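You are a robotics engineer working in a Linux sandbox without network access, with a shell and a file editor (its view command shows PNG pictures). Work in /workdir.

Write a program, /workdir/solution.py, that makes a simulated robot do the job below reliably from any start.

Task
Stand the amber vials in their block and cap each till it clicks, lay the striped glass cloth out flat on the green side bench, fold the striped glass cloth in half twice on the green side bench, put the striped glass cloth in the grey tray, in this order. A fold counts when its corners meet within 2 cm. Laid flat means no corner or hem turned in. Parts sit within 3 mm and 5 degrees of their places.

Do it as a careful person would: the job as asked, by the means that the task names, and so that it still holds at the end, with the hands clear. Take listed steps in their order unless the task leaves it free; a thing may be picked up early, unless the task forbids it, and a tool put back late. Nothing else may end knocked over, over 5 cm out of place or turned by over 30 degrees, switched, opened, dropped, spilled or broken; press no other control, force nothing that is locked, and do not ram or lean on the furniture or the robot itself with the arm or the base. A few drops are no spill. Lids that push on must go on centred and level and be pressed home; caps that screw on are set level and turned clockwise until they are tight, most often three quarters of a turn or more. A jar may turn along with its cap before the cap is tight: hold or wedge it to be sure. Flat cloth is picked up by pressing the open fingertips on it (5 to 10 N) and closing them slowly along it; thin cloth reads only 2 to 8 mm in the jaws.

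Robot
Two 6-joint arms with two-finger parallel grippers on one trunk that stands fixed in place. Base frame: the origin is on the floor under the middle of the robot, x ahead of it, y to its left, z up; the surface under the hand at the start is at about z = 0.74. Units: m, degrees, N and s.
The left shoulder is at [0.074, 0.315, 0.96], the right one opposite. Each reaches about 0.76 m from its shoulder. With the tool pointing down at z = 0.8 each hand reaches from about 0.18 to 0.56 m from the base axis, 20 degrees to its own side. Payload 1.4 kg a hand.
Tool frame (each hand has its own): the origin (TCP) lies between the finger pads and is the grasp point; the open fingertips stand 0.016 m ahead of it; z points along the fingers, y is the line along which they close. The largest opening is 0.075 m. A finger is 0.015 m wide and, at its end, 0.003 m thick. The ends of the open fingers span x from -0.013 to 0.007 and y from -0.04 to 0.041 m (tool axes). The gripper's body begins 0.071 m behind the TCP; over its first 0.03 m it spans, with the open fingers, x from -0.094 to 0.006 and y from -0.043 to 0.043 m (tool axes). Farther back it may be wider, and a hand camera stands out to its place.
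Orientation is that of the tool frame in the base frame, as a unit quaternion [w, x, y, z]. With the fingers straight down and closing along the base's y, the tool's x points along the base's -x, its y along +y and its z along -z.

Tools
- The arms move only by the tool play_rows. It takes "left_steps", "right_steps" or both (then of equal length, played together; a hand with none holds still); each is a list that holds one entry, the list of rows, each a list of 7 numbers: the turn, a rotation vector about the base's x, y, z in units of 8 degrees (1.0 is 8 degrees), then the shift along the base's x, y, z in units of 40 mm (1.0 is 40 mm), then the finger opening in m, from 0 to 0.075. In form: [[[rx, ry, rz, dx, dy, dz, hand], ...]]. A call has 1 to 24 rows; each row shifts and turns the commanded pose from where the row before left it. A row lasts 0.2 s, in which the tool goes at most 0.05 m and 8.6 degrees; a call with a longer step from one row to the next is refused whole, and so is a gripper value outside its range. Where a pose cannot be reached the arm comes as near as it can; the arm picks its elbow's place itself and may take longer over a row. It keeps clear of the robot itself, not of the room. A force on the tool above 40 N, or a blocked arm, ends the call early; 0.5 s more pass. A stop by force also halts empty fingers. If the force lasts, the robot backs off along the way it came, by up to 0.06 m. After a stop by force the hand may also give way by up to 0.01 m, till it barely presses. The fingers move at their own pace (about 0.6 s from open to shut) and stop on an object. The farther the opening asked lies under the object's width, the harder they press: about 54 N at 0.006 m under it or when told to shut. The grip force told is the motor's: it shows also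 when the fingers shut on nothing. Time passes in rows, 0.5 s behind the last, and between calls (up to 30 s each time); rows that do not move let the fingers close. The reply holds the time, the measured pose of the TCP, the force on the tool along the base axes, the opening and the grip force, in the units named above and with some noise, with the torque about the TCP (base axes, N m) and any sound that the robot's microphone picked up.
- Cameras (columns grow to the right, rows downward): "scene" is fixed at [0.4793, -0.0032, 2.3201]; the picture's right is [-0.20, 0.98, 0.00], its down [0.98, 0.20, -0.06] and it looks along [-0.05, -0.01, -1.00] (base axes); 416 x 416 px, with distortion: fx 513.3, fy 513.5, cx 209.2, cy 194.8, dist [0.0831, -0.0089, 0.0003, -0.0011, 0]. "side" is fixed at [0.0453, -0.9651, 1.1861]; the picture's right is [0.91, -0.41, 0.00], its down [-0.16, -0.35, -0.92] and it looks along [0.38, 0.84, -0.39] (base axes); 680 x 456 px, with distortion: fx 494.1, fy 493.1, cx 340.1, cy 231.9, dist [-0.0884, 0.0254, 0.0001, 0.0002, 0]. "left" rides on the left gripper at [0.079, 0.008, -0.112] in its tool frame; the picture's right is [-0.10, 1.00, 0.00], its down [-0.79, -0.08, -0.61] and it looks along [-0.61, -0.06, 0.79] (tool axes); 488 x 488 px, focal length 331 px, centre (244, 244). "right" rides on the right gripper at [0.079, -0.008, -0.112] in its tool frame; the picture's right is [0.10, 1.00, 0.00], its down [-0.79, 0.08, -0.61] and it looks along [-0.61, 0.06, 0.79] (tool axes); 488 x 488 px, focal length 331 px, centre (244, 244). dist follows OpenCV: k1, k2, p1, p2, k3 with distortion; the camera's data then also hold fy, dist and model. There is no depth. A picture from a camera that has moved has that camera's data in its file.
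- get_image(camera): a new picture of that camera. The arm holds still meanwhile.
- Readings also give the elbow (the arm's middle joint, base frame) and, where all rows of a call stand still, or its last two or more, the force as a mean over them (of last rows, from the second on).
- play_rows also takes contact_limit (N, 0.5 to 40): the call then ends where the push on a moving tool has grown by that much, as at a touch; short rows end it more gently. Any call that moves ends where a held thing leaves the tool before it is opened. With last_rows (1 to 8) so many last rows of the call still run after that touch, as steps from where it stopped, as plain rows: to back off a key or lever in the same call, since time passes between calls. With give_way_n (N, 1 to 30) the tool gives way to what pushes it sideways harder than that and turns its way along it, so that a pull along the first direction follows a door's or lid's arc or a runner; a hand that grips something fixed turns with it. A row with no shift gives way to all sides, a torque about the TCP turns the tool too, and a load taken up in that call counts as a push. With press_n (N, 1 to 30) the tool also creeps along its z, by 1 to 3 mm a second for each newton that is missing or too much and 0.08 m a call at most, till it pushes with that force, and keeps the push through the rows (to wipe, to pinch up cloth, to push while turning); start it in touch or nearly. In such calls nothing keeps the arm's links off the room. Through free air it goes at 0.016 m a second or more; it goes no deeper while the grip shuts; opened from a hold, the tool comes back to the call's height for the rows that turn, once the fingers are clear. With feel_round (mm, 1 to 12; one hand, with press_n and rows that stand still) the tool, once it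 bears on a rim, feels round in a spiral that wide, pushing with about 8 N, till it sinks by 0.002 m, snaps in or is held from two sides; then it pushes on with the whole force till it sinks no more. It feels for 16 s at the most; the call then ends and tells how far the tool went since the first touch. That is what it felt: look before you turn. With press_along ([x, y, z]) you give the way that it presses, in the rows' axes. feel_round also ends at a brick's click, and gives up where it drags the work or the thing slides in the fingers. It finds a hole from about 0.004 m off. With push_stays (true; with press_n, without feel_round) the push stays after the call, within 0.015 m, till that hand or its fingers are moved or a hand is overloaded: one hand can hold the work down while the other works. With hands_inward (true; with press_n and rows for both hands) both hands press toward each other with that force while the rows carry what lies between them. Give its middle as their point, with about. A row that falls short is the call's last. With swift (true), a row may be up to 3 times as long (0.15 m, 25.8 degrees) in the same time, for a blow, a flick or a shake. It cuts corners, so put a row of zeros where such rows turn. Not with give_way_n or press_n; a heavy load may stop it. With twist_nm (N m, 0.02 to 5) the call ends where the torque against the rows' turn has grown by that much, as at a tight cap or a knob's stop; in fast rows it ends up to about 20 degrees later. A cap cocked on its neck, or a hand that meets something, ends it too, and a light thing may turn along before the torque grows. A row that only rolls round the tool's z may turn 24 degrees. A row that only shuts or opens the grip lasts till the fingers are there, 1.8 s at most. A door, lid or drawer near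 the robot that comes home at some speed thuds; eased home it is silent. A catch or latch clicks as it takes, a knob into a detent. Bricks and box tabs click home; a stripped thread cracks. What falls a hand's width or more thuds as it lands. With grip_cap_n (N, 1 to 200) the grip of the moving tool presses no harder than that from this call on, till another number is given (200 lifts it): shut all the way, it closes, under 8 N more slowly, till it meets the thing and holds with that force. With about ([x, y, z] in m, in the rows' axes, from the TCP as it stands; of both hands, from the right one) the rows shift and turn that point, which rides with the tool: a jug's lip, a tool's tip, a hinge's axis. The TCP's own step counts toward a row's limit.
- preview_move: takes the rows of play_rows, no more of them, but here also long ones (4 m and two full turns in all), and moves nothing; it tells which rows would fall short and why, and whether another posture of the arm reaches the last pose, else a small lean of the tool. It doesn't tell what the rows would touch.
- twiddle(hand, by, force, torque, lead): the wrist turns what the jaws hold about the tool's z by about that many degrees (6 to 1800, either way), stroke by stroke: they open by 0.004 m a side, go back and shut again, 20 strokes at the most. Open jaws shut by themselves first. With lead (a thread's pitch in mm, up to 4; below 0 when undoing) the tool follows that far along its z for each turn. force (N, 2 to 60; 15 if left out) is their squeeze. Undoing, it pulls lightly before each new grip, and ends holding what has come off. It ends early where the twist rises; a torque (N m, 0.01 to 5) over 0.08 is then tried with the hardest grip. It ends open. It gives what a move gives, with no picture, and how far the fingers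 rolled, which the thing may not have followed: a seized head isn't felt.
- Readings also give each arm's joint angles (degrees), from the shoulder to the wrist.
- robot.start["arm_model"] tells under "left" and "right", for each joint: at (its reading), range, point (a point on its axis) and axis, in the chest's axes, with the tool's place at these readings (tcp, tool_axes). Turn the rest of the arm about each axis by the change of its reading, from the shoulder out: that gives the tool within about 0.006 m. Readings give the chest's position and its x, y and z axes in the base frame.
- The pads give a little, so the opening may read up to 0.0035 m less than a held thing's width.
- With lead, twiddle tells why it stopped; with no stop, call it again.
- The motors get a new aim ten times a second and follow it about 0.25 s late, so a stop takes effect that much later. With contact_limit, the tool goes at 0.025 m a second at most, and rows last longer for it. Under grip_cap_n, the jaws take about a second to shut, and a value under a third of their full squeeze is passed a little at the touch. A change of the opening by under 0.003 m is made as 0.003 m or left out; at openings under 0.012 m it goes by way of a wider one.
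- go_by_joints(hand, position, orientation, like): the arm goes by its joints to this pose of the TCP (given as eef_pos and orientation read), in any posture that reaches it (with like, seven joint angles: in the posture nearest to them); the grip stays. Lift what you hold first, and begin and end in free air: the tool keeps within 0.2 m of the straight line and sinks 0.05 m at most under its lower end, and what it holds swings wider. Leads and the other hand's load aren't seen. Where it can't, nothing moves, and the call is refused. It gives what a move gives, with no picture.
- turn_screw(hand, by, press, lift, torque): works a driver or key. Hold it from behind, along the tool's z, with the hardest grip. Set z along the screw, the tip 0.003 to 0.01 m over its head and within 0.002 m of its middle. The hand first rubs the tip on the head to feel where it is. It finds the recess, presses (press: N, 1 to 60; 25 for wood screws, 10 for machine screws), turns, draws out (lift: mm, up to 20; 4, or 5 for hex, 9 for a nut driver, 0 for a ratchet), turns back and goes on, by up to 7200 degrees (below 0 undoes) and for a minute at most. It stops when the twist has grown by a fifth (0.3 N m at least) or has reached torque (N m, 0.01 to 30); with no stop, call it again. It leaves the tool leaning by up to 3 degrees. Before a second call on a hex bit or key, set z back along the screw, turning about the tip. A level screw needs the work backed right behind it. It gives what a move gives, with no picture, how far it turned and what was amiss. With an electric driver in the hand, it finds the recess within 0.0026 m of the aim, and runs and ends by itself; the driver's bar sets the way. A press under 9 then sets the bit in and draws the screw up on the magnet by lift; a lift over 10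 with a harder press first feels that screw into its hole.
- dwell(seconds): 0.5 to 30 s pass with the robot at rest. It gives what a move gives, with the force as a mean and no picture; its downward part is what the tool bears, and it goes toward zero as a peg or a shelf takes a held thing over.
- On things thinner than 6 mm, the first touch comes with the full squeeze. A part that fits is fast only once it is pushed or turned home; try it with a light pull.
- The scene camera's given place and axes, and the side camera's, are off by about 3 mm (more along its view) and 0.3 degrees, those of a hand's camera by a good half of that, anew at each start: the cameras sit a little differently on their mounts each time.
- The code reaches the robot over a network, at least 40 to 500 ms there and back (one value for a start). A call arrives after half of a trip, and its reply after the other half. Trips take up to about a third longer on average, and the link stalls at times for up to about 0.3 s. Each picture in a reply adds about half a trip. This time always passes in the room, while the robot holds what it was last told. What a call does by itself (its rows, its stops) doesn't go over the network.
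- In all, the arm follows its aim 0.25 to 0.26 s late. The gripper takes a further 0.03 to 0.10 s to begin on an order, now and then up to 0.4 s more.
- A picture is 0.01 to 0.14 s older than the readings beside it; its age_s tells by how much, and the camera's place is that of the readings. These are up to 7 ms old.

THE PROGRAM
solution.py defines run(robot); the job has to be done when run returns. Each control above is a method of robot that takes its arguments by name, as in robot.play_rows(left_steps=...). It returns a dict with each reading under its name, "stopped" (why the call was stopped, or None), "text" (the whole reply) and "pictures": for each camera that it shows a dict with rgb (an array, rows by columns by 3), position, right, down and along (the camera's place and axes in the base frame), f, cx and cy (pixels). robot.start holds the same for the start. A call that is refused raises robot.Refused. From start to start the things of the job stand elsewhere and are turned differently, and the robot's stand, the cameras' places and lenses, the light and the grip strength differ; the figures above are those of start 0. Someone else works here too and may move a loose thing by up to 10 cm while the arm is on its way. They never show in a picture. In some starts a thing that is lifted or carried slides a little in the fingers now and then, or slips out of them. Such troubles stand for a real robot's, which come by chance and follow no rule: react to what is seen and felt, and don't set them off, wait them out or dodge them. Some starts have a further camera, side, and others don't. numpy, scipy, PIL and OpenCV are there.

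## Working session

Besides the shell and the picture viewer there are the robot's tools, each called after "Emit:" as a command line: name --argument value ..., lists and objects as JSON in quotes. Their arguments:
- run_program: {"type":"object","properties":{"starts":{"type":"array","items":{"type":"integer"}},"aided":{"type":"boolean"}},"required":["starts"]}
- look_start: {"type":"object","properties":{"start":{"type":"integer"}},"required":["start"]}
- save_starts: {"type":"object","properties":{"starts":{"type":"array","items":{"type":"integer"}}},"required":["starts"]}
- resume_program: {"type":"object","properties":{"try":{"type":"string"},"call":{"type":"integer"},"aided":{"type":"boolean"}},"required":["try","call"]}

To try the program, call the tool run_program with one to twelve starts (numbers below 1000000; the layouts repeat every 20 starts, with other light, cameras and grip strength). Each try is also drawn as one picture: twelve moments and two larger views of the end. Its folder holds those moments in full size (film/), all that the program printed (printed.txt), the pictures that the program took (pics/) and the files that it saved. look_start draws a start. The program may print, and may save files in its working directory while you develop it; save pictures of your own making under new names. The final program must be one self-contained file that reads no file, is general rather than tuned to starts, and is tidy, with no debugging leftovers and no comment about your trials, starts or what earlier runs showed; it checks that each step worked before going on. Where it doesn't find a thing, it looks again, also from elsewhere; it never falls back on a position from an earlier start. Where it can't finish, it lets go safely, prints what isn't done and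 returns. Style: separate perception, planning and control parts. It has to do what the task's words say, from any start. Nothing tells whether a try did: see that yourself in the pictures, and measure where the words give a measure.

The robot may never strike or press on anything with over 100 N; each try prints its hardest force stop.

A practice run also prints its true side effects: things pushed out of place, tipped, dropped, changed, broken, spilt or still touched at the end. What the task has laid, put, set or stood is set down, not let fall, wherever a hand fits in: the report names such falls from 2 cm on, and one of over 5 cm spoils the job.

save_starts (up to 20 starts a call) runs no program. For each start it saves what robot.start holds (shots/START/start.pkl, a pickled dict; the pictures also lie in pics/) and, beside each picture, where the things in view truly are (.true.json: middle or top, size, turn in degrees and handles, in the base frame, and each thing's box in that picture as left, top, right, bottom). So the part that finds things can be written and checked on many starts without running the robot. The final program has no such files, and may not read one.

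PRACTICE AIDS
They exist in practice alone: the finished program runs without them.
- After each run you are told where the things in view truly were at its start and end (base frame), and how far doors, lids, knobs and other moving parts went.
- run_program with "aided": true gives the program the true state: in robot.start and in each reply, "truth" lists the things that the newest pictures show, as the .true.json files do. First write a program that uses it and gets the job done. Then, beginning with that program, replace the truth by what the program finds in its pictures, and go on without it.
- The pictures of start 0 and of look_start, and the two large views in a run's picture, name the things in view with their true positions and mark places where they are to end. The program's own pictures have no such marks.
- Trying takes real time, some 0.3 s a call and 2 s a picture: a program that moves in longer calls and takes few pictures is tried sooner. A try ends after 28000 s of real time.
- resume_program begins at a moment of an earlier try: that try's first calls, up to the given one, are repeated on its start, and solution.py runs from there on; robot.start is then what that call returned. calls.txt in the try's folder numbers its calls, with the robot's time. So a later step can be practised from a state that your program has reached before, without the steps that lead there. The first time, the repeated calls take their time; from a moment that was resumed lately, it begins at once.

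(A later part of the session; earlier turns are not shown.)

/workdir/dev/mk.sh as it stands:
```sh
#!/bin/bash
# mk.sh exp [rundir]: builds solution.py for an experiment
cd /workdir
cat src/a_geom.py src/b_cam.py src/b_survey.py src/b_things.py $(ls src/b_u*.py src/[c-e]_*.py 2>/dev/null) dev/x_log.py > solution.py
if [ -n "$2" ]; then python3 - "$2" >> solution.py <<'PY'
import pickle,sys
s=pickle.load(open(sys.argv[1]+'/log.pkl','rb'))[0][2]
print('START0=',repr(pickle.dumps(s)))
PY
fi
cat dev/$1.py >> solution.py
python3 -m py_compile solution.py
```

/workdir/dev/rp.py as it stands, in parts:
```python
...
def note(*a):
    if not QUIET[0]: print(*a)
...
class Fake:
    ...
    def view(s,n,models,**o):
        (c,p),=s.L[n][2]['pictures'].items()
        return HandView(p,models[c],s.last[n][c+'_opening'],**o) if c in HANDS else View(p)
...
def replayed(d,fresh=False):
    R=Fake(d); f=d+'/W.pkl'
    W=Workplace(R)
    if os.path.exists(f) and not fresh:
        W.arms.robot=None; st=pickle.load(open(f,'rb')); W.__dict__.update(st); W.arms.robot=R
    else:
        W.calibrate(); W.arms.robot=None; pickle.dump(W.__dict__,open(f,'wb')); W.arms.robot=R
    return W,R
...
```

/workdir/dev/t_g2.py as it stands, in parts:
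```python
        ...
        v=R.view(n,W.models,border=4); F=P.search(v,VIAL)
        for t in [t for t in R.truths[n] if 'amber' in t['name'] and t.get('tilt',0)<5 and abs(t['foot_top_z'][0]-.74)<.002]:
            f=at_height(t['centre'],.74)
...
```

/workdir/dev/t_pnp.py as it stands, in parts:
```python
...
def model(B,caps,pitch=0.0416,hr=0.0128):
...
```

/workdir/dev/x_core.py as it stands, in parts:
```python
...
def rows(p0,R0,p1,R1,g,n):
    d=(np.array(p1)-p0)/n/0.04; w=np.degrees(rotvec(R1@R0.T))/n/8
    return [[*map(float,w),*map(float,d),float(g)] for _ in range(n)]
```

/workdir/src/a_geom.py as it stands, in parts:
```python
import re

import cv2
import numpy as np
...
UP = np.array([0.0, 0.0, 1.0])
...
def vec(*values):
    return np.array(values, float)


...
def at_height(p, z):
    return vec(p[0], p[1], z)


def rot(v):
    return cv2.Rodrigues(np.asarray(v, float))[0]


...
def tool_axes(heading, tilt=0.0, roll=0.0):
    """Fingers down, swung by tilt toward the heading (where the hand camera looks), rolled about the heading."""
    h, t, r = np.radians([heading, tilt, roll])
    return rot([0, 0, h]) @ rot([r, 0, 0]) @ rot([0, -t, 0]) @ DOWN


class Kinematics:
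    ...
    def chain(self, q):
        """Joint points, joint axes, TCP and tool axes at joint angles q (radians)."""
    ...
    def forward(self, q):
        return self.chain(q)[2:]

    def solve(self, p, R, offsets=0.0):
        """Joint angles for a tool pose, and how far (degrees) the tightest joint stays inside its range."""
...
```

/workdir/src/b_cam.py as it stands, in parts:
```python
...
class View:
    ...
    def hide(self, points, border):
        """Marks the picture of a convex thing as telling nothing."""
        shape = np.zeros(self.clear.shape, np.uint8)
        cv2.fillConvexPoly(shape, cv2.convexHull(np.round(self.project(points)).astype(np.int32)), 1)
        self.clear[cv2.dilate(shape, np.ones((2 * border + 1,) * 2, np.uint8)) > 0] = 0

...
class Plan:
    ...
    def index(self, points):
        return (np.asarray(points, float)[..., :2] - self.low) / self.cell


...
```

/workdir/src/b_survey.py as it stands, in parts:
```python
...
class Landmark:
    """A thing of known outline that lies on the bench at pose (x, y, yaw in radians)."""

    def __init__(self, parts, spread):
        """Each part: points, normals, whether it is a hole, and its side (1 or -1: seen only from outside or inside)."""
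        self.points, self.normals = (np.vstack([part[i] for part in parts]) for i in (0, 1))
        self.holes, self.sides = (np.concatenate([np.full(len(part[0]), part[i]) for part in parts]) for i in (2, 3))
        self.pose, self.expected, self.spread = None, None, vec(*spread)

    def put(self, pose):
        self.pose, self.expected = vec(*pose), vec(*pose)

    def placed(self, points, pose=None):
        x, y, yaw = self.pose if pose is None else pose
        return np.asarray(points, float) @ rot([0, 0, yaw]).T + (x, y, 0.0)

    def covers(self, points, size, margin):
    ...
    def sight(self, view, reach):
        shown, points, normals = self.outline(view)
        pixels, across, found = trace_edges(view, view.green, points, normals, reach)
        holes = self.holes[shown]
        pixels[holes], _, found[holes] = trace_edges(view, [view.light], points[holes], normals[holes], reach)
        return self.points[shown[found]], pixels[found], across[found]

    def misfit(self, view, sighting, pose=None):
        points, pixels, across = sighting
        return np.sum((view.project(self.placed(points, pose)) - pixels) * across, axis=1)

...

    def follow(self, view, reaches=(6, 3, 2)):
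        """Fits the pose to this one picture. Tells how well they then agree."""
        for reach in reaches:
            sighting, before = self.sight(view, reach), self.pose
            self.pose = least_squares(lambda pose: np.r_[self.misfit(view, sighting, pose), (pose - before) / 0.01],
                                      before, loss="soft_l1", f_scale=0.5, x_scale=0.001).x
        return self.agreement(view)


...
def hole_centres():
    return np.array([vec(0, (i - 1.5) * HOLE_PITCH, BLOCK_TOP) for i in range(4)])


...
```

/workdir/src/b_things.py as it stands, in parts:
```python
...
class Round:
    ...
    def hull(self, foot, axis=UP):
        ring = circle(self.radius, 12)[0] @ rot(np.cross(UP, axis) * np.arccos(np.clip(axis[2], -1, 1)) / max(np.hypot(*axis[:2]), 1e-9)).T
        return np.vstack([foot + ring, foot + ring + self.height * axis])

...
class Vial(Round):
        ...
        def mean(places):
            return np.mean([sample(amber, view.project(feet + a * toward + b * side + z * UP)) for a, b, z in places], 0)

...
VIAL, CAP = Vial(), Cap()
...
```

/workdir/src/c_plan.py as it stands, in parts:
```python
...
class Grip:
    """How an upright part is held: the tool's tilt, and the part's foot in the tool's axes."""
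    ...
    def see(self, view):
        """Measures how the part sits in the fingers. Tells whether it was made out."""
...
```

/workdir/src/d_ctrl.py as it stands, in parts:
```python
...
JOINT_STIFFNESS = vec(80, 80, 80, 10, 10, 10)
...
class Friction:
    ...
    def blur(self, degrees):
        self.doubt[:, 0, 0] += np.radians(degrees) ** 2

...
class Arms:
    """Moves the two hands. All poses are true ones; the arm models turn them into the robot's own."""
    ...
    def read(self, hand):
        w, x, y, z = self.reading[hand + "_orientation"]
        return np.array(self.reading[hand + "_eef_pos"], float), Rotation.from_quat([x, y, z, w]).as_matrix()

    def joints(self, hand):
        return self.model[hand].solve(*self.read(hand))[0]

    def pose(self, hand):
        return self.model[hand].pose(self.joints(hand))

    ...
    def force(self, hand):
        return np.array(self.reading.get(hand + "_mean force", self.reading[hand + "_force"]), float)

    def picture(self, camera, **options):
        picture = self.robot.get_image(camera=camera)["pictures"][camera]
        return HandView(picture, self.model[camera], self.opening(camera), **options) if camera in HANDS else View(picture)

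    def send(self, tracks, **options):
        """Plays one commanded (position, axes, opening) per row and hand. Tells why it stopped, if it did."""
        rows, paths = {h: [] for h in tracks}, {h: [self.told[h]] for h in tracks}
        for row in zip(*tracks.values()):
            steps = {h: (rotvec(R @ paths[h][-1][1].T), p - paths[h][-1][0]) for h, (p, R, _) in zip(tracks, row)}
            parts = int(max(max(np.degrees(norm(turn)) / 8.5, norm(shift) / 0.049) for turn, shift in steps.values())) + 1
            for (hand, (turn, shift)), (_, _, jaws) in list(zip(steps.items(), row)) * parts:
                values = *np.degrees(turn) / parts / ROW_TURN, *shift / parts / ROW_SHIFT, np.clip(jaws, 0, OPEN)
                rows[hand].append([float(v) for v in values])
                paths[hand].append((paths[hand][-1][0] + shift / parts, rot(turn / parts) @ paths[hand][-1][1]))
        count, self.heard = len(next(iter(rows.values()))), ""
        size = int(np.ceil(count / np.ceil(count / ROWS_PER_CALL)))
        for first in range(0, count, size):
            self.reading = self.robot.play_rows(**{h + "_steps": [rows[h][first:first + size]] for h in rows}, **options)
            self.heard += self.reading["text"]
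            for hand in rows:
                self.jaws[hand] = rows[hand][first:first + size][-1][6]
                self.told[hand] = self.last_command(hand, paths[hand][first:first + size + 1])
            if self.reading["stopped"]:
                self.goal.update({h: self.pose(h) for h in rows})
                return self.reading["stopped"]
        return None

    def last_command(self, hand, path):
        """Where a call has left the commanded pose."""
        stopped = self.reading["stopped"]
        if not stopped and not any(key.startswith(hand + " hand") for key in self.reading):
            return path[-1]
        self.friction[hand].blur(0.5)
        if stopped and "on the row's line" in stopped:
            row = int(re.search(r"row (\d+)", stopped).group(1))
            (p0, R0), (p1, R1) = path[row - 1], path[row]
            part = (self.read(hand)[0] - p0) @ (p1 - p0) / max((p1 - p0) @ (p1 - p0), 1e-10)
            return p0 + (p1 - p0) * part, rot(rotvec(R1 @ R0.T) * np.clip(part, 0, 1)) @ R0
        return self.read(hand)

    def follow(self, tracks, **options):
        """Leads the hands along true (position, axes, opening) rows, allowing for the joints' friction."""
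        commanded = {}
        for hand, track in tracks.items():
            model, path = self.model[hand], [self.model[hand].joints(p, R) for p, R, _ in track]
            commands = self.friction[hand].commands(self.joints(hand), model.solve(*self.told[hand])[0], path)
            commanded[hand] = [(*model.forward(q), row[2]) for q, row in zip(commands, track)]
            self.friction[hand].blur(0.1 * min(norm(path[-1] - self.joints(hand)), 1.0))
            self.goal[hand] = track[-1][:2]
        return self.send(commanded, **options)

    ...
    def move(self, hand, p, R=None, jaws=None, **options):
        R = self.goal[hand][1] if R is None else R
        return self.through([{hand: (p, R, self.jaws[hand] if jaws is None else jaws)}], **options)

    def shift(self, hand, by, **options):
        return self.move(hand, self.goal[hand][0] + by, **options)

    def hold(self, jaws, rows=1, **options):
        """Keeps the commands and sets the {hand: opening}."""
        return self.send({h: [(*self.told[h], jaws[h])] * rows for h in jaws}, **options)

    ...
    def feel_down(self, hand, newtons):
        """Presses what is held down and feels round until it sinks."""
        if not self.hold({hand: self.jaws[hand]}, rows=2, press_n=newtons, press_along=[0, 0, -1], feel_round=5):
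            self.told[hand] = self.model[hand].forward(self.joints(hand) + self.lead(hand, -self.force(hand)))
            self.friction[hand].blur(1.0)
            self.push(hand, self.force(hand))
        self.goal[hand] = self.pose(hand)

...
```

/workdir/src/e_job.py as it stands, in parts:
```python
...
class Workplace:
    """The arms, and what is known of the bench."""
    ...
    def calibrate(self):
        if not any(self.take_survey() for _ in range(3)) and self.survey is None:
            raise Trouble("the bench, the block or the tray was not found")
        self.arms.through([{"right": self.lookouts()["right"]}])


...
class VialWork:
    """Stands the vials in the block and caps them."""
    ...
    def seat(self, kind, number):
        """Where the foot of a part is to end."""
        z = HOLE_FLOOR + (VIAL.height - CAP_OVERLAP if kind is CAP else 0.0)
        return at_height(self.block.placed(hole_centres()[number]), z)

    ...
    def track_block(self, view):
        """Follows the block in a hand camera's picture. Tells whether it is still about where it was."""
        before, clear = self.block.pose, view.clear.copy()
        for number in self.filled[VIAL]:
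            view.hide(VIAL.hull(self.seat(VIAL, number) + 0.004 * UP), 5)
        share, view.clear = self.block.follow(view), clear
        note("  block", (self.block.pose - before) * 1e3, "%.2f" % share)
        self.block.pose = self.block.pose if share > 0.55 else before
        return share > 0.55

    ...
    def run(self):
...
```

```bash
cd /workdir && cat > dev/t_h.py <<'E'
exec(open('/workdir/dev/rp.py').read())
d=sys.argv[1]; lo,hi=int(sys.argv[2]),int(sys.argv[3])
R=Fake(d); W=Workplace(R); A=W.arms
old=Arms.send
def send(s,tracks,**o):
    r=old(s,tracks,**o); h='left'
    if lo<=R.n<=hi and h in tracks: print(R.n,'trail',np.degrees(s.model[h].solve(*s.told[h])[0]-s.joints(h)).round(1),'off',np.degrees(s.friction[h].state[:,0]).round(1),'lag',np.degrees(s.friction[h].state[:,1]).round(1),s.friction[h].side.astype(int),[v[:150] for k,v in s.reading.items() if k.startswith('left hand')])
    if R.n>hi: sys.exit()
    return r
Arms.send=send
W.calibrate(); V=VialWork(W); V.run()
E
python3 dev/t_h.py runs/014_start105 15 50; python3 dev/t_h.py runs/014_start113 40 76
```

```text
15 trail [-0.1 -0.4  0.2 -0.5  0.5  0.4] off [0. 0. 0. 0. 0. 0.] lag [0.2 0.8 0.6 0.4 0.4 0.3] [-1 -1  1 -1  1  1] []
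18 trail [0. 0. 0. 0. 0. 0.] off [0. 0. 0. 0. 0. 0.] lag [0.2 0.8 0.6 0.4 0.4 0.3] [ 1 -1  1 -1 -1 -1] ["row 8 (row 8: the arm would meet the robot's body; short by 0.01 m and 7.0 degrees)"]
21 trail [0. 0. 0. 0. 0. 0.] off [0. 0. 0. 0. 0. 0.] lag [0.2 0.8 0.6 0.4 0.4 0.3] [ 1  1 -1  1  1 -1] ["row 1 (row 1: the arm would meet the robot's body; short by 0.002 m and 5.0 degrees)"]
24 trail [-2.  -2.7 -3.6  6.   1.9 13.3] off [0. 0. 0. 0. 0. 0.] lag [0.2 0.8 0.6 0.4 0.4 0.3] [-1 -1 -1  1  1  1] []
28 trail [-0.9 -4.3 -0.3  5.7  2.2 14.1] off [0. 0. 0. 0. 0. 0.] lag [0.2 0.8 0.6 0.4 0.4 0.3] [ 1  1  1 -1  1  1] []
30 trail [-0.9 -4.4 -0.4  5.9  2.1 14.1] off [0. 0. 0. 0. 0. 0.] lag [0.2 0.8 0.6 0.4 0.4 0.3] [ 1  1  1 -1  1  1] []
31 trail [-1.7 -5.5 -1.9  7.6  1.6 13.8] off [-1.1 -4.9 -0.9  5.9  1.6 12.9] lag [0.2 0.7 0.5 0.3 0.4 0.5] [-1 -1 -1  1  1  1] []
32 trail [-1.6 -5.6 -1.7  7.7  0.9 13.7] off [-1.3 -4.8 -1.1  6.6  1.4 13.1] lag [0.3 0.7 0.6 0.6 0.4 0.5] [-1 -1 -1  1 -1  1] []
33 trail [-1.4 -5.5  0.2  6.6  0.8 13.5] off [-1.3 -4.8 -1.1  6.8  1.3 13.1] lag [0.3 0.7 0.6 0.6 0.4 0.5] [-1  1  1 -1 -1  1] []
35 trail [-1.2 -5.9 -0.1  6.7  1.1 13.7] off [-1.3 -4.8 -1.1  6.8  1.3 13.1] lag [0.3 0.7 0.6 0.6 0.4 0.5] [-1 -1  1 -1 -1 -1] []
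36 trail [-0.9 -6.   0.1  7.6  1.9 14.3] off [-1.2 -4.9 -1.   6.9  1.4 13.5] lag [0.2 0.7 0.7 0.5 0.4 0.3] [ 1 -1  1  1  1  1] []
37 trail [-1.1 -6.2  0.3  7.3  1.7 14. ] off [-1.2 -5.  -0.9  6.9  1.4 13.6] lag [0.3 0.8 0.7 0.6 0.4 0.3] [ 1 -1  1  1  1  1] []
38 trail [-1.  -6.1  0.2  7.2  1.6 14. ] off [-1.2 -5.1 -0.8  6.9  1.4 13.7] lag [0.2 0.8 0.7 0.5 0.4 0.3] [ 1 -1  1  1  1  1] []
39 trail [-1.  -6.1  0.2  7.3  1.6 14. ] off [-1.2 -5.1 -0.8  6.9  1.4 13.7] lag [0.2 0.8 0.7 0.5 0.4 0.3] [ 1 -1  1  1  1  1] []
40 trail [-1.4 -3.8 -0.3  5.7  1.5 14. ] off [-1.2 -5.1 -0.8  6.9  1.4 13.7] lag [0.2 0.8 0.7 0.5 0.4 0.3] [-1  1  1 -1  1  1] []
42 trail [-1.3 -4.4  0.8  5.   1.6 13.8] off [-1.2 -5.1 -0.8  6.9  1.4 13.7] lag [0.2 0.8 0.7 0.5 0.4 0.3] [-1  1  1 -1  1  1] []
43 trail [-1.1 -5.9  0.4  5.3  1.  13.4] off [-1.2 -5.1 -0.6  6.5  1.3 13.6] lag [0.2 0.8 0.8 0.7 0.4 0.3] [ 1 -1  1 -1 -1 -1] []
44 trail [-1.4 -5.4  0.2  5.5  0.8 13.6] off [-1.2 -5.1 -0.5  6.4  1.3 13.6] lag [0.2 0.8 0.8 0.7 0.4 0.3] [-1 -1  1 -1 -1 -1] []
46 trail [-1.3 -4.2  1.3  4.3  1.  13.5] off [-1.2 -5.  -0.6  6.4  1.3 13.7] lag [0.2 0.7 0.8 0.7 0.4 0.3] [-1  1  1 -1 -1 -1] []
47 trail [ 0.8 -7.2  1.4  6.2  4.2 15.3] off [-1.2 -5.  -0.6  6.4  1.3 13.7] lag [0.2 0.7 0.8 0.7 0.4 0.3] [-1  1  1 -1 -1 -1] []
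48 trail [ 0.   0.   0.1 -0.2  0.   0.1] off [-1.2 -5.  -0.6  6.4  1.3 13.7] lag [0.2 0.7 0.8 0.7 0.4 0.3] [-1  1  1 -1 -1 -1] []
49 trail [ 0.  -1.5  0.3  1.5 -1.2  0.9] off [-1.2 -5.  -0.6  6.4  1.3 13.7] lag [0.2 0.7 0.8 0.7 0.4 0.3] [-1  1  1 -1 -1 -1] []
50 trail [ 0.  -1.6  0.6  1.  -1.7  0.9] off [-1.2 -5.  -0.6  6.4  1.3 13.7] lag [0.2 0.7 0.8 0.7 0.4 0.3] [-1  1  1 -1 -1 -1] []
40 trail [ 0.   1.  -1.   0.3  0.4  0.5] off [ 0.1 -0.1 -0.2 -0.  -0.   0.1] lag [0.1 0.8 0.6 0.5 0.3 0.3] [-1  1  1 -1  1  1] []
41 trail [-0.1  0.7 -0.5  0.3  0.4  0.6] off [ 0.1  0.  -0.7  0.3  0.   0.1] lag [0.1 0.8 0.5 0.4 0.3 0.3] [-1  1 -1  1  1  1] []
42 trail [-0.  -1.   0.1  0.   0.5  0.7] off [ 0.1 -0.  -0.5  0.1  0.   0.2] lag [0.1 0.8 0.4 0.4 0.3 0.3] [-1 -1  1 -1  1  1] []
44 trail [ 0.2 -0.9 -0.4 -0.1 -0.3 -0.4] off [ 0.1 -0.1 -0.4  0.2  0.1  0.2] lag [0.1 0.8 0.4 0.4 0.4 0.3] [ 1 -1 -1 -1 -1 -1] []
45 trail [ 0.2  0.8  0.1  0.3 -0.3 -0.2] off [ 0.1 -0.1 -0.3  0.2  0.1  0.1] lag [0.1 0.8 0.4 0.4 0.4 0.4] [ 1  1  1 -1 -1 -1] []
46 trail [ 0.1  0.6  0.3  0.3 -0.2  0.1] off [ 0.1 -0.1 -0.3  0.3  0.1  0.1] lag [0.1 0.9 0.4 0.3 0.4 0.4] [ 1  1  1  1 -1  1] []
48 trail [ 0.3 -1.2  0.8 -0.6 -0.2 -0.2] off [ 0.1 -0.1 -0.3  0.2  0.1  0. ] lag [0.1 0.8 0.4 0.3 0.3 0.4] [ 1 -1  1 -1 -1 -1] []
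50 trail [ 0.2  1.1 -0.2  0.1  0.3 -0.3] off [ 0.1 -0.1 -0.2  0.1  0.1  0.1] lag [0.1 0.9 0.4 0.3 0.3 0.4] [ 1  1  1 -1  1 -1] []
51 trail [ 0.   0.8  0.3 -0.3  0.1 -0.2] off [ 0.1 -0.1 -0.2  0.1  0.1  0.1] lag [0.1 0.9 0.4 0.3 0.3 0.4] [-1  1  1 -1  1 -1] []
52 trail [ 0.1  0.3  0.3 -0.2  0.1 -0.1] off [ 0.1 -0.1 -0.2  0.1  0.1  0.1] lag [0.1 0.9 0.4 0.3 0.3 0.4] [-1  1  1 -1  1 -1] []
53 trail [ 0.1  0.3 -0.3  0.2  0.2 -0.1] off [ 0.1 -0.1 -0.2  0.1  0.1  0.1] lag [0.1 0.9 0.4 0.3 0.3 0.4] [-1  1  1 -1  1 -1] []
54 trail [ 0.  -1.5 -0.2  0.6  0.1 -0. ] off [ 0.1 -0.1 -0.2  0.1  0.1  0.1] lag [0.1 0.9 0.4 0.3 0.3 0.4] [-1 -1 -1  1  1 -1] []
55 trail [ 0.1  1.3 -0.5  0.3 -0.4 -0.6] off [ 0.1 -0.1 -0.2  0.1  0.1  0.1] lag [0.1 0.9 0.4 0.3 0.3 0.4] [ 1  1  1 -1 -1 -1] []
57 trail [ 0.1  1.2 -0.6  0.3 -0.3  0.2] off [ 0.1 -0.1 -0.2  0.1  0.1  0.1] lag [0.1 0.9 0.4 0.3 0.3 0.4] [ 1  1  1 -1 -1  1] []
58 trail [-0.   1.   0.4 -0.5 -0.3 -0.2] off [ 0.  -0.  -0.4  0.3  0.1 -0. ] lag [0.1 0.9 0.4 0.3 0.3 0.3] [-1  1  1 -1 -1 -1] []
60 trail [-0.   1.   0.3 -0.5 -0.1  0.3] off [ 0.  -0.  -0.4  0.3  0.1 -0. ] lag [0.1 0.9 0.4 0.3 0.3 0.3] [-1  1  1 -1 -1  1] []
61 trail [-0.1  0.8  0.3 -0.6  0.1 -0.4] off [ 0.1  0.  -0.3  0.1  0.1 -0. ] lag [0.1 0.9 0.4 0.3 0.3 0.3] [-1  1  1 -1  1 -1] []
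62 trail [-0.1  1.  -0.8  0.5  0.3 -0.2] off [ 0.1 -0.  -0.3  0.1  0.  -0. ] lag [0.1 0.9 0.4 0.3 0.3 0.3] [-1  1  1 -1  1 -1] []
63 trail [-0.1  1.  -0.8  0.5  0.3 -0.2] off [ 0.1 -0.  -0.3  0.1  0.  -0. ] lag [0.1 0.9 0.4 0.3 0.3 0.3] [-1  1  1 -1  1 -1] []
64 trail [-0.1  0.5  0.7 -0.6  0.3  0.4] off [ 0.1 -0.  -0.3  0.1  0.  -0. ] lag [0.1 0.9 0.4 0.3 0.3 0.3] [-1  1  1 -1  1  1] []
66 trail [ 0.2 -1.1  0.6 -0.7  0.5  0.6] off [ 0.1 -0.  -0.3  0.1  0.  -0. ] lag [0.1 0.9 0.4 0.3 0.3 0.3] [ 1 -1  1 -1  1  1] []
68 trail [ 0.1  0.8  0.8 -0.9  0.6  0.3] off [ 0.1 -0.1 -0.1 -0.1  0.1  0.1] lag [0.1 0.9 0.4 0.3 0.3 0.4] [ 1  1  1 -1  1  1] []
69 trail [ 0.   1.8  1.4 -2.5  0.4 -0.2] off [ 0.1 -0.1 -0.1 -0.1  0.1  0.1] lag [0.1 0.9 0.4 0.3 0.3 0.4] [ 1  1  1 -1  1 -1] []
70 trail [ 0.9  2.7 -0.2 -0.7  1.8  0.8] off [ 0.1 -0.1 -0.1 -0.1  0.1  0.1] lag [0.1 0.9 0.4 0.3 0.3 0.4] [ 1  1  1 -1  1 -1] []
71 trail [ 0.3 -0.4  0.7  0.7 -0.7  0.3] off [ 0.1 -0.1 -0.1 -0.1  0.1  0.1] lag [0.1 0.9 0.4 0.3 0.3 0.4] [ 1  1  1 -1  1 -1] []
72 trail [ 0.2 -0.4  0.4  1.  -0.5  0.5] off [ 0.1 -0.1 -0.1 -0.1  0.1  0.1] lag [0.1 0.9 0.4 0.3 0.3 0.4] [ 1  1  1 -1  1 -1] []
73 trail [ 0.2 -0.4  0.5  1.  -0.7  0.5] off [ 0.1 -0.1 -0.1 -0.1  0.1  0.1] lag [0.1 0.9 0.4 0.3 0.3 0.4] [ 1  1  1 -1  1 -1] []
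75 trail [ 0.3 -0.3  0.4  1.1 -0.8  0.4] off [ 0.1 -0.1 -0.1 -0.1  0.1  0.1] lag [0.1 0.9 0.4 0.3 0.3 0.4] [ 1  1  1 -1  1 -1] []
76 trail [ 0.3 -1.9  0.5  1.3 -0.6  0.2] off [ 0.1 -0.1 -0.1 -0.1  0.1  0.1] lag [0.1 0.9 0.4 0.3 0.3 0.4] [ 1 -1 -1  1 -1 -1] []
```

```bash
cd /workdir && cat > dev/t_w.py <<'E'
exec(open('/workdir/dev/rp.py').read())
for d,hi in (('runs/014_start105',47),('runs/014_start113',72),('runs/014_start109',46),('runs/014_start102',90)):
    R=Fake(d); A=Arms(R); h='left'; M=A.model[h]; p,Q=A.read(h); E=[]
    for n in range(1,hi):
        name,k,r=R.L[n]
        if name!='play_rows' or h+'_steps' not in k: continue
        for row in k[h+'_steps'][0]: p=p+np.array(row[3:6])*.04; Q=rot(np.radians(np.array(row[:3])*8))@Q
        A.reading=r; q=A.joints(h); pts,ax,tcp,_=M.chain(q)
        f=A.force(h); tq=np.array(r[h+'_ft_torque'])
        lead=-(np.cross(ax,tcp-pts)@f+ax@tq)/JOINT_STIFFNESS
        tr=M.solve(p,Q)[0]-q; pe=M.forward(q+lead)[0]
        E.append(np.r_[np.degrees(tr-lead),(p-pe)*1e3])
        if 'feel_round' in k or r['stopped'] or any(a.startswith('left hand') for a in r) or d.endswith('105') and n in(24,28):
            print(d[-3:],n,'trail',np.degrees(tr).round(1),'lead',np.degrees(lead).round(1),'cmd est - pose',((pe-tcp)*1e3).round(1),'sum - pose',((p-tcp)*1e3).round(1),[a+v for a,v in r.items() if a.startswith('left hand')],r['stopped'])
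            if 'feel_round' in k or r['stopped']: E.pop(); break
    E=np.array(E[-25:]); print('mean',E.mean(0).round(2),'\nstd',E.std(0).round(2))
E
python3 dev/t_w.py
```

```text
105 18 trail [-0.  -6.5  4.2 -1.3 -2.5 -7.2] lead [ 0.1  0.1  0.4  1.7 -0.6  0. ] cmd est - pose [-9.3 -1.5 -4.2] sum - pose [-9.3 -1.1  0. ] ["left hand out of reach, approached as far as the arm canrow 8 (row 8: the arm would meet the robot's body; short by 0.01 m and 7.0 degrees)"] None
105 21 trail [  3.3  31.5 -24.8  15.7  -8.5 -59.6] lead [ 0.   0.   0.1  0.5  0.1 -0.3] cmd est - pose [-2.7  0.6 -1.2] sum - pose [ 55.9  -3.5 -11.6] ["left hand out of reach, approached as far as the arm canrow 1 (row 1: the arm would meet the robot's body; short by 0.002 m and 5.0 degrees)"] None
105 24 trail [  1.3  26.7 -33.7  29.9  -5.5 -46.5] lead [ 0.  -0.2 -0.4 -1.9 -0.5  0.2] cmd est - pose [10.  -2.5  1.8] sum - pose [46.5  1.2 16.2] [] None
105 28 trail [ -1.7  23.6 -29.7  30.3  -5.3 -49.2] lead [ 0.   0.2  0.2  0.6 -0.2 -0. ] cmd est - pose [-4.1  1.3 -1. ] sum - pose [44.2  1.6  6.8] [] None
mean [ -1.95  16.66 -23.37  22.1   -8.12 -38.37  35.83  -0.33   7.63] 
std [ 2.03 10.79 14.42 13.68  5.5  22.3  23.54  3.86  6.63]
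113 70 trail [ 0.9  2.7 -0.2 -0.7  1.8  0.8] lead [-0.1  2.   1.  -0.4  0.7 -0.2] cmd est - pose [ -8.2   7.  -19.9] sum - pose [ -4.7  -1.2 -19.7] [] None
mean [ 0.07  0.11 -0.07  0.11  0.13  0.03 -0.57 -0.15 -0.91] 
std [ 0.24  0.83  0.66  2.31  0.56  0.43 11.09  7.5   7.07]
109 45 trail [-0.1 -0.5  2.1 -2.1 -0.4  0.1] lead [ 0.1  1.5  0.8 -1.3  0.4 -0. ] cmd est - pose [ -4.    2.2 -11.7] sum - pose [-4.1  1.  -4. ] [] stopped in row 2 (left hand): it sank and bears again, or is held from two sides; the commanded pose is now the measured one
mean [ 0.01  0.21 -0.02  0.14 -0.03  0.06 -1.3   0.72 -0.57] 
std [0.24 0.63 0.33 1.74 0.61 0.33 6.79 3.36 2.49]
102 43 trail [-0.8  0.4  1.2 -1.4 -0.7 -0.5] lead [-0.   1.5  0.8 -1.2 -0.3  0.2] cmd est - pose [ -4.8  -1.1 -10.6] sum - pose [-3.8  2.8 -6.3] [] stopped in row 2 (left hand): it sank and bears again, or is held from two sides; the commanded pose is now the measured one
mean [-0.09  0.26 -0.03 -0.1   0.15  0.08 -0.44  0.95 -0.69] 
std [0.18 0.64 0.45 1.36 0.45 0.36 6.84 2.16 3.39]
```

```bash
cd /workdir && cat > dev/e9.py <<'E'
def go(R):
    A=Arms(R); h='left'
    def st(tag):
        r=A.reading; note(tag,r['t'],r['left_eef_pos'],r['left_orientation'],r['left_force'],r['left_joint angles'],r['left_opening'],r['left_gripper_force'],'trail',np.degrees(A.model[h].solve(*A.told[h])[0]-A.joints(h)).round(1))
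    def rebase():
        r=A.reading
        try: A.reading=R.go_by_joints(hand=h,position=r[h+'_eef_pos'],orientation=r[h+'_orientation'],like=r[h+'_joint angles'])
        except R.Refused as e: note('refused',e); return
        w,x,y,z=r[h+'_orientation']; A.told[h]=(np.array(r[h+'_eef_pos']),Rotation.from_quat([x,y,z,w]).as_matrix()); A.goal[h]=A.pose(h); st('rebased')
    for tilt in (0,25):
        A.move(h,vec(0.31,0.54,0.82),tool_axes(20,tilt),0.0); st('free'); rebase(); note(A.reading['text'][-300:])
        A.move(h,vec(0.31,0.54,0.74),speed=0.05); st('pressed'); rebase()
        A.hold({h:0.0},rows=3); st('still')
        A.shift(h,0.04*UP); st('up')
        A.move(h,vec(0.31,0.54,0.755),speed=0.05); A.hold({h:0.0},rows=2,press_n=6,press_along=[0,0,-1],feel_round=5); st('felt'); rebase()
        A.shift(h,0.04*UP); st('up')
E
bash dev/mk.sh e9
```

```text
(no output)
```

Emit:
run_program --starts '[100]' --aided true

```text
start 100: the program ran to its end; ended at 59 s after 20 calls; force stops 0; side effects: none; picture: runs/015_start100/film.png
truly, at the start (base frame, m): amber vial middle [0.515, 0.42, 0.766], turned 52.0 degrees; amber vial middle [0.289, 0.198, 0.766], turned 8.0 degrees; amber vial middle [0.665, 0.475, 0.766], turned -99.0 degrees; amber vial middle [0.597, 0.507, 0.766], turned 42.0 degrees; white snap cap middle [0.367, 0.4, 0.746], turned 42.0 degrees; white snap cap middle [0.497, 0.167, 0.746], turned -69.0 degrees; white snap cap middle [0.316, 0.267, 0.746], turned 51.0 degrees; white snap cap middle [0.392, 0.197, 0.746], turned -103.0 degrees; striped glass cloth middle [0.489, -0.044, 0.763], its own corners [[0.587, -0.025, 0.741], [0.57, -0.131, 0.741], [0.483, -0.042, 0.785], [0.416, 0.075, 0.742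]], 23% lying open; green side bench top [0.542, 0.01, 0.74], turned -90.0 degrees; grey tray top [0.472, -0.409, 0.744], turned -94.0 degrees; long vial block middle [0.442, 0.38, 0.751], turned -90.0 degrees
truly, at the end (base frame, m): amber vial middle [0.515, 0.42, 0.766], turned 52.0 degrees; amber vial middle [0.289, 0.198, 0.766], turned 8.0 degrees; amber vial middle [0.665, 0.475, 0.766], turned -99.0 degrees; amber vial middle [0.597, 0.507, 0.766], turned 42.0 degrees; white snap cap middle [0.367, 0.4, 0.746], turned 42.0 degrees; white snap cap middle [0.497, 0.167, 0.746], turned -69.0 degrees; white snap cap middle [0.316, 0.267, 0.746], turned 51.0 degrees; white snap cap middle [0.392, 0.197, 0.746], turned -103.0 degrees; striped glass cloth middle [0.489, -0.044, 0.763], its own corners [[0.587, -0.025, 0.741], [0.57, -0.131, 0.741], [0.483, -0.042, 0.785], [0.416, 0.075, 0.742]], 23% lying open; green side bench top [0.542, 0.01, 0.74], turned -90.0 degrees; grey tray top [0.472, -0.409, 0.744], turned -94.0 degrees; long vial block middle [0.442, 0.38, 0.751], turned -90.0 degrees
```

```bash
cd /workdir && cut -c1-260 runs/015_start100/note.txt
```

```text
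free 2.7 [0.3111, 0.5412, 0.8209] [0.002, -0.174, 0.985, 0.003] [-1.5, -3.0, 0.3] [-41.2, 33.3, 0.0, 98.6, 47.7, 90.1, -21.1] 0.0 41.0 trail [-0.6  0.7 -0.2 -0.8 -0.5 -0.8]
rebased 3.6 [0.311, 0.541, 0.8213] [0.002, -0.174, 0.985, 0.004] [0.6, 0.1, 0.4] [-41.1, 33.3, 0.0, 98.7, 47.7, 90.2, -21.0] 0.0 41.1 trail [-0.1  0.1 -0.1  0.  -0.1 -0.1]
.5, -0.3, -0.1]
right_ft_torque: [-0.01, -0.04, 0.0]
right_opening: 0.0751
right_gripper_force: 0.1
right_joint angles: [46.9, 22.5, 0.0, 79.6, 77.3, 89.5, 46.8]
right_elbow: [0.143, -0.2112, 1.2039]
chest position: [-0.0, -0.0, 0.9599]
chest axes: [[1.0, 0.0, 0.0], [0.0, 1.0, 0.0], [0.0, 0.0, 1.0]]
pressed 6.1 [0.3087, 0.5414, 0.7568] [0.001, -0.175, 0.985, 0.003] [-1.3, -0.3, 12.2] [-41.4, 40.9, 0.0, 102.9, 35.9, 90.2, -21.3] 0.0 40.9 trail [-0.2  3.3  0.7 -3.3 -0.1 -0.5]
rebased 7.0 [0.3086, 0.541, 0.7581] [0.0, -0.175, 0.985, 0.003] [1.9, 0.3, 1.2] [-41.3, 40.7, 0.0, 102.8, 36.2, 90.3, -21.2] 0.0 41.1 trail [-0.1  0.2  0.1 -0.3 -0.1 -0.1]
still 8.3 [0.309, 0.5409, 0.7578] [0.001, -0.175, 0.985, 0.003] [-0.5, -0.5, 1.8] [-41.3, 40.8, 0.0, 102.8, 36.1, 90.2, -21.2] 0.0 41.0 trail [-0.1  0.2 -0.  -0.2 -0.  -0.1]
up 9.4 [0.3094, 0.5399, 0.7979] [-0.001, -0.174, 0.985, 0.002] [-0.3, 0.4, 1.1] [-41.1, 35.8, 0.0, 100.7, 43.5, 90.3, -21.1] 0.0 41.2 trail [-0.3 -1.  -0.4  0.3 -0.  -0.1]
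   #8 t=28.0 play_rows {'the left tool went since the first touch': [0.0002, 0.0007, 0.0]}
felt 28.0 [0.31, 0.5413, 0.7573] [-0.007, -0.176, 0.984, -0.018] [-0.7, -1.8, 5.9] [-41.9, 42.6, 0.0, 99.8, 39.4, 88.7, -21.8] 0.0 41.2 trail [ 0.3 -0.3  3.  -3.7  1.6  0. ]
rebased 28.9 [0.3099, 0.5406, 0.7583] [-0.008, -0.175, 0.984, -0.02] [0.6, 0.0, 0.9] [-41.9, 42.5, 0.0, 99.8, 39.6, 88.5, -21.7] 0.0 40.8 trail [-0.   0.1  0.1 -0.4  0.1  0.1]
up 30.0 [0.3101, 0.541, 0.7982] [-0.01, -0.176, 0.984, -0.021] [0.5, 0.7, -0.4] [-42.0, 37.8, 0.0, 97.3, 47.1, 88.5, -21.6] 0.0 41.1 trail [ 0.  -1.2 -0.1  0.1  0.1  0. ]
free 31.4 [0.3082, 0.5426, 0.8201] [0.212, -0.169, 0.962, 0.041] [1.2, 0.8, -0.5] [-46.4, 15.9, 0.0, 126.1, 15.2, 79.5, -24.3] 0.0 40.9 trail [-0.4 -0.8  0.6 -0.8 -0.8 -0.3]
rebased 32.3 [0.3084, 0.5421, 0.8196] [0.212, -0.169, 0.962, 0.041] [-0.3, -0.2, -0.2] [-46.3, 16.0, 0.0, 126.1, 15.1, 79.6, -24.2] 0.0 41.6 trail [-0.1 -0.  -0.1  0.2 -0.  -0.1]
.2, 0.7, 0.2]
right_ft_torque: [-0.01, -0.03, -0.01]
right_opening: 0.0751
right_gripper_force: 0.0
right_joint angles: [46.9, 22.5, 0.0, 79.6, 77.3, 89.5, 46.8]
right_elbow: [0.143, -0.2112, 1.2039]
chest position: [-0.0, -0.0, 0.9599]
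chest axes: [[1.0, 0.0, 0.0], [0.0, 1.0, 0.0], [0.0, 0.0, 1.0]]
pressed 34.6 [0.307, 0.5435, 0.7565] [0.212, -0.17, 0.962, 0.04] [-6.8, -4.8, 21.0] [-46.7, 26.8, 0.0, 130.0, 0.6, 79.4, -24.5] 0.0 40.6 trail [ 0.2  4.2  0.6 -4.1  0.2 -0.1]
rebased 35.6 [0.3074, 0.5429, 0.758] [0.211, -0.17, 0.962, 0.04] [-0.5, -1.0, 4.3] [-46.6, 26.5, 0.0, 129.9, 1.0, 79.4, -24.4] 0.0 40.6 trail [-0.2  0.3  0.1 -0.4 -0.1 -0.1]
still 36.9 [0.3074, 0.5429, 0.7579] [0.211, -0.17, 0.962, 0.04] [-0.3, -1.1, 2.4] [-46.6, 26.5, 0.0, 129.9, 1.0, 79.4, -24.4] 0.0 40.9 trail [-0.2  0.3  0.1 -0.4 -0.1 -0.1]
up 38.0 [0.3082, 0.5422, 0.7978] [0.211, -0.169, 0.962, 0.039] [0.4, 0.1, -1.0] [-46.4, 19.5, 0.0, 127.7, 10.3, 79.5, -24.3] 0.0 41.2 trail [-0.3 -1.  -0.5  0.5 -0.1 -0.2]
   #18 t=56.6 play_rows {'the left tool went since the first touch': [-0.0006, 0.0001, 0.0]}
felt 56.6 [0.3049, 0.544, 0.7573] [0.227, -0.171, 0.958, 0.04] [-1.4, -3.9, 9.1] [-47.6, 26.0, 0.0, 131.8, -1.7, 78.1, -24.8] 0.0 41.1 trail [ 1.4  2.2 -1.8  1.9  1.8  0.9]
rebased 57.5 [0.3062, 0.5432, 0.7579] [0.229, -0.171, 0.958, 0.038] [-2.2, -1.7, 4.7] [-47.5, 25.9, 0.0, 131.7, -1.7, 77.8, -24.7] 0.0 40.8 trail [-0.1  0.1  0.  -0.   0.3 -0.2]
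up 58.8 [0.3065, 0.5437, 0.7971] [0.228, -0.17, 0.958, 0.039] [-0.6, -1.1, -1.3] [-47.5, 18.7, 0.0, 129.6, 7.6, 77.9, -24.7] 0.0 40.7 trail [-0.2 -1.1 -0.4  0.6  0.1 -0.1]
real time 30.743305683135986
```

```bash
cd /workdir && python3 - <<'E'
def sub(f,a,b):
    s=open(f).read(); assert s.count(a)==1,(f,a,s.count(a)); open(f,'w').write(s.replace(a,b))
f='src/d_ctrl.py'
s=open(f).read()
i=s.index('            for hand in rows:\n                self.jaws[hand] = rows'); j=s.index('    def follow(self, tracks')
s=s[:i]+'''            for hand in rows:
                self.jaws[hand], self.told[hand] = rows[hand][first:first + size][-1][6], paths[hand][first:first + size + 1][-1]
            stopped = self.reading["stopped"] or next((key for key in self.reading if "out of reach" in key), None)
            if stopped:
                self.relax(*rows)
                return stopped
        return None

    def relax(self, *hands):
        """Makes the pose that a hand has got to its command and its goal, so that it no longer presses or pulls."""
        for hand in hands:
            at, self.told[hand] = self.reading, self.read(hand)
            try:
                self.reading = self.robot.go_by_joints(hand=hand, position=at[hand + "_eef_pos"],
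                                                       orientation=at[hand + "_orientation"], like=at[hand + "_joint angles"])
            except self.robot.Refused:
                self.friction[hand].blur(1.0)
            self.goal[hand], self.friction[hand].side = self.pose(hand), np.zeros(6)

'''+s[j:]
i=s.index('        if not self.hold({hand: self.jaws[hand]}, rows=2, press_n')
s=s[:i]+'''        if not self.hold({hand: self.jaws[hand]}, rows=2, press_n=newtons, press_along=[0, 0, -1], feel_round=5):
            self.relax(hand)
'''
open(f,'w').write(s)
sub('src/a_geom.py','import re\n\n','')
f='src/b_survey.py'
sub(f,'''    """A thing of known outline that lies on the bench at pose (x, y, yaw in radians)."""''','''    """A thing of known outline that lies on the bench at pose (x, y, yaw in radians).

    Its rise is how much higher than that it lay in the last picture that it was fitted to."""''')
sub(f,'''self.pose, self.expected, self.spread = None, None, vec(*spread)''','''self.pose, self.expected, self.spread, self.rise = None, None, vec(*spread), 0.0''')
sub(f,'''        x, y, yaw = self.pose if pose is None else pose
        return np.asarray(points, float) @ rot([0, 0, yaw]).T + (x, y, 0.0)
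''','''        x, y, yaw, rise = (*self.pose, self.rise) if pose is None else pose
        return np.asarray(points, float) @ rot([0, 0, yaw]).T + (x, y, rise)
''')
sub(f,'''    def follow(self, view, reaches=(6, 3, 2)):
        """Fits the pose to this one picture. Tells how well they then agree."""
        for reach in reaches:
            sighting, before = self.sight(view, reach), self.pose
            self.pose = least_squares(lambda pose: np.r_[self.misfit(view, sighting, pose), (pose - before) / 0.01],
                                      before, loss="soft_l1", f_scale=0.5, x_scale=0.001).x
''','''    def follow(self, view, reaches=(6, 3, 2), rise=1e-5):
        """Fits the pose to this one picture, and the rise within about the given one. Tells how well they then agree."""
        for reach in reaches:
            sighting, before, spread = self.sight(view, reach), vec(*self.pose, 0), vec(0.01, 0.01, 0.01, rise)
            fit = least_squares(lambda pose: np.r_[self.misfit(view, sighting, pose), (pose - before) / spread],
                                vec(*self.pose, self.rise), loss="soft_l1", f_scale=0.5, x_scale=0.001).x
            self.pose, self.rise = fit[:3], fit[3]
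''')
f='src/e_job.py'
sub(f,'''        return at_height(self.block.placed(hole_centres()[number]), z)''','''        return self.block.placed(at_height(hole_centres()[number], z))''')
sub(f,'''        before, clear = self.block.pose, view.clear.copy()
''','''        before, clear = (self.block.pose, self.block.rise), view.clear.copy()
''')
sub(f,'''        share, view.clear = self.block.follow(view), clear
        note("  block", (self.block.pose - before) * 1e3, "%.2f" % share)
        self.block.pose = self.block.pose if share > 0.55 else before
''','''        share, view.clear = self.block.follow(view, (8, 5, 3, 2), rise=0.001), clear
        note("  block", (self.block.pose - before[0]) * 1e3, "rise %.1f" % (self.block.rise * 1e3), "%.2f" % share)
        if share <= 0.55:
            self.block.pose, self.block.rise = before
''')
E
cat > dev/t_z.py <<'E'
exec(open('/workdir/dev/rp.py').read())
import re
for d in sys.argv[1:]:
    d='runs/014_start'+d; W,R=replayed(d); B=W.survey.block; p0=B.pose.copy()
    ns=sorted(int(os.path.basename(f)[1:4]) for f in glob.glob(d+'/d*_up.png'))[:10]
    for n in ns:
        v=R.view(n,W.models,border=2); T=R.truths[n]
        held=[t for t in T if 'amber' in t['name'] and t['foot_top_z'][0]>.765]
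        if not held: continue
        t=held[0]; g=Grip(VIAL,np.degrees(np.arccos(-v.tool[1][2,2])))
        if not g.see(v): continue
        foot,ax=g.placed(v.tool); tb=[b for b in T if 'block' in b['name']]
        if not tb: continue
        for b in T:
            if 'amber' in b['name'] and abs(b['foot_top_z'][0]-.746)<.001: v.hide(VIAL.hull(at_height(b['centre'],.75)),7)
        out=[]
        for rise in (1e-5,.001,.003):
            B.pose,B.rise=p0.copy(),0.; sh=B.follow(v,(8,5,3,2),rise)
            rel=foot+.026*ax-at_height(B.pose,.751+B.rise); out.append('%s r%.1f s%.2f'%(np.round((rel-(np.array(t['centre'])-tb[0]['centre']))*1e3,1),B.rise*1e3,sh))
        print(d[-3:],n,*out)
E
(python3 dev/t_z.py 113 109 110 102 > /tmp/a & python3 dev/t_z.py 105 103 112 117 > /tmp/b; wait); cat /tmp/a /tmp/b | awk 'NR%2==0'
```

```text
113 43 [ 2.2  0.8 -1.1] r-0.0 s0.98 [ 2.   0.7 -0.7] r-0.5 s0.98 [ 2.   0.7 -0.6] r-0.5 s0.98
113 49 [ 1.5  0.5 -1.2] r-0.0 s0.93 [ 1.4  0.4 -0.9] r-0.3 s0.95 [ 1.4  0.4 -0.9] r-0.3 s0.95
113 67 [ 6.6  0.1 -5.4] r-0.0 s0.98 [ 6.4  0.  -5.1] r-0.3 s0.98 [ 6.4  0.  -5.1] r-0.3 s0.98
113 146 [ 2.2  1.2 -1.9] r-0.0 s0.85 [ 2.  1. -1.] r-0.8 s0.86 [ 2.  1. -1.] r-0.9 s0.86
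109 38 [ 3.5  0.1 -4. ] r-0.0 s0.95 [ 3.2 -0.  -3.3] r-0.7 s0.95 [ 3.2 -0.  -3.2] r-0.7 s0.95
109 58 [ 2.5  2.1 -4.7] r-0.0 s0.93 [ 2.2  1.8 -3.6] r-1.2 s0.93 [ 2.2  1.7 -3.5] r-1.2 s0.93
109 81 [ 2.   1.6 -3.1] r-0.0 s0.97 [ 1.8  1.4 -2.4] r-0.7 s0.97 [ 1.8  1.4 -2.4] r-0.7 s0.97
109 89 [ 1.3  1.2 -2.8] r0.0 s0.89 [ 1.3  1.2 -2.9] r0.1 s0.89 [ 1.3  1.2 -3. ] r0.2 s0.89
110 38 [ 3.9 -0.  -2.6] r-0.0 s0.86 [ 3.  -0.4 -1.2] r-1.3 s0.88 [ 2.9 -0.4 -1.2] r-1.4 s0.90
110 44 [ 3.6 -0.6 -1.7] r-0.0 s0.96 [ 3.3 -0.7 -1.4] r-0.3 s0.96 [ 3.3 -0.7 -1.4] r-0.4 s0.96
110 54 [ 3.3 -0.3 -1.2] r-0.0 s0.99 [ 3.  -0.4 -0.8] r-0.4 s0.97 [ 3.  -0.4 -0.8] r-0.4 s0.97
110 105 [ 0.2 -0.1 -0.1] r-0.0 s0.88 [ 0.1 -0.1 -0. ] r-0.1 s0.88 [ 0.1 -0.2  0. ] r-0.2 s0.89
110 152 [ 1.8 -1.  -0.8] r-0.0 s0.91 [ 1.7 -1.  -0.5] r-0.3 s0.93 [ 1.7 -1.  -0.4] r-0.3 s0.93
102 38 [ 2.7 -0.3 -2.4] r-0.0 s0.90 [ 2.3 -0.5 -1.3] r-1.1 s0.93 [ 2.2 -0.6 -1.2] r-1.2 s0.92
102 56 [ 2.   1.  -2.7] r-0.0 s0.93 [ 1.9  0.8 -2. ] r-0.7 s0.95 [ 1.9  0.8 -2. ] r-0.7 s0.95
102 77 [ 2.9  0.9 -1.4] r-0.0 s0.82 [2.3 0.5 0.4] r-1.8 s0.90 [2.3 0.5 0.5] r-1.8 s0.90
102 85 [ 1.7 -0.2 -2.1] r-0.0 s0.90 [ 1.4 -0.3 -1.4] r-0.8 s0.89 [ 1.3 -0.3 -1.3] r-0.8 s0.89
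102 106 [ 2.1  1.1 -1.4] r-0.0 s0.94 [ 1.9  0.9 -0.9] r-0.5 s0.94 [ 1.7  0.7 -0.5] r-0.8 s0.94Traceback (most recent call last):
  File "/workdir/dev/t_z.py", line 4, in <module>
    d='runs/014_start'+d; W,R=replayed(d); B=W.survey.block; p0=B.pose.copy()
                              ~~~~~~~~^^^
  File "<string>", line 32, in replayed
  File "/workdir/src/e_job.py", line 67, in calibrate
    if not any(self.take_survey() for _ in range(3)) and self.survey is None:
           ~~~^^^^^^^^^^^^^^^^^^^^^^^^^^^^^^^^^^^^^^
  File "/workdir/src/e_job.py", line 67, in <genexpr>
    if not any(self.take_survey() for _ in range(3)) and self.survey is None:
               ~~~~~~~~~~~~~~~~^^
  File "/workdir/src/e_job.py", line 52, in take_survey
    close += self.look({"left": gaze(self.models["left"], block, distance, turn, tilt),
             ~~~~~~~~~^^^^^^^^^^^^^^^^^^^^^^^^^^^^^^^^^^^^^^^^^^^^^^^^^^^^^^^^^^^^^^^^^
                        "right": gaze(self.models["right"], tray, distance + 0.13, -turn, tilt, 140)})
                        ^^^^^^^^^^^^^^^^^^^^^^^^^^^^^^^^^^^^^^^^^^^^^^^^^^^^^^^^^^^^^^^^^^^^^^^^^^^^^^
  File "/workdir/src/e_job.py", line 21, in look
    self.arms.through([poses], speed=0.22)
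    ~~~~~~~~~~~~~~~~~^^^^^^^^^^^^^^^^^^^^^
  File "/workdir/src/d_ctrl.py", line 122, in through
    return self.follow(plan_rows(self.model, self.goal, self.jaws, stations, speed), **options)
           ~~~~~~~~~~~^^^^^^^^^^^^^^^^^^^^^^^^^^^^^^^^^^^^^^^^^^^^^^^^^^^^^^^^^^^^^^^^^^^^^^^^^
  File "/workdir/src/d_ctrl.py", line 118, in follow
    return self.send(commanded, **options)
           ~~~~~~~~~^^^^^^^^^^^^^^^^^^^^^^
  File "/workdir/src/d_ctrl.py", line 94, in send
    self.relax(*rows)
    ~~~~~~~~~~^^^^^^^
  File "/workdir/src/d_ctrl.py", line 103, in relax
    self.reading = self.robot.go_by_joints(hand=hand, position=at[hand + "_eef_pos"],
                   ~~~~~~~~~~~~~~~~~~~~~~~^^^^^^^^^^^^^^^^^^^^^^^^^^^^^^^^^^^^^^^^^^^
                                           orientation=at[hand + "_orientation"], like=at[hand + "_joint angles"])
                                           ^^^^^^^^^^^^^^^^^^^^^^^^^^^^^^^^^^^^^^^^^^^^^^^^^^^^^^^^^^^^^^^^^^^^^^^
  File "<string>", line 18, in f
AssertionError: (19, 'go_by_joints', 'get_image')
```

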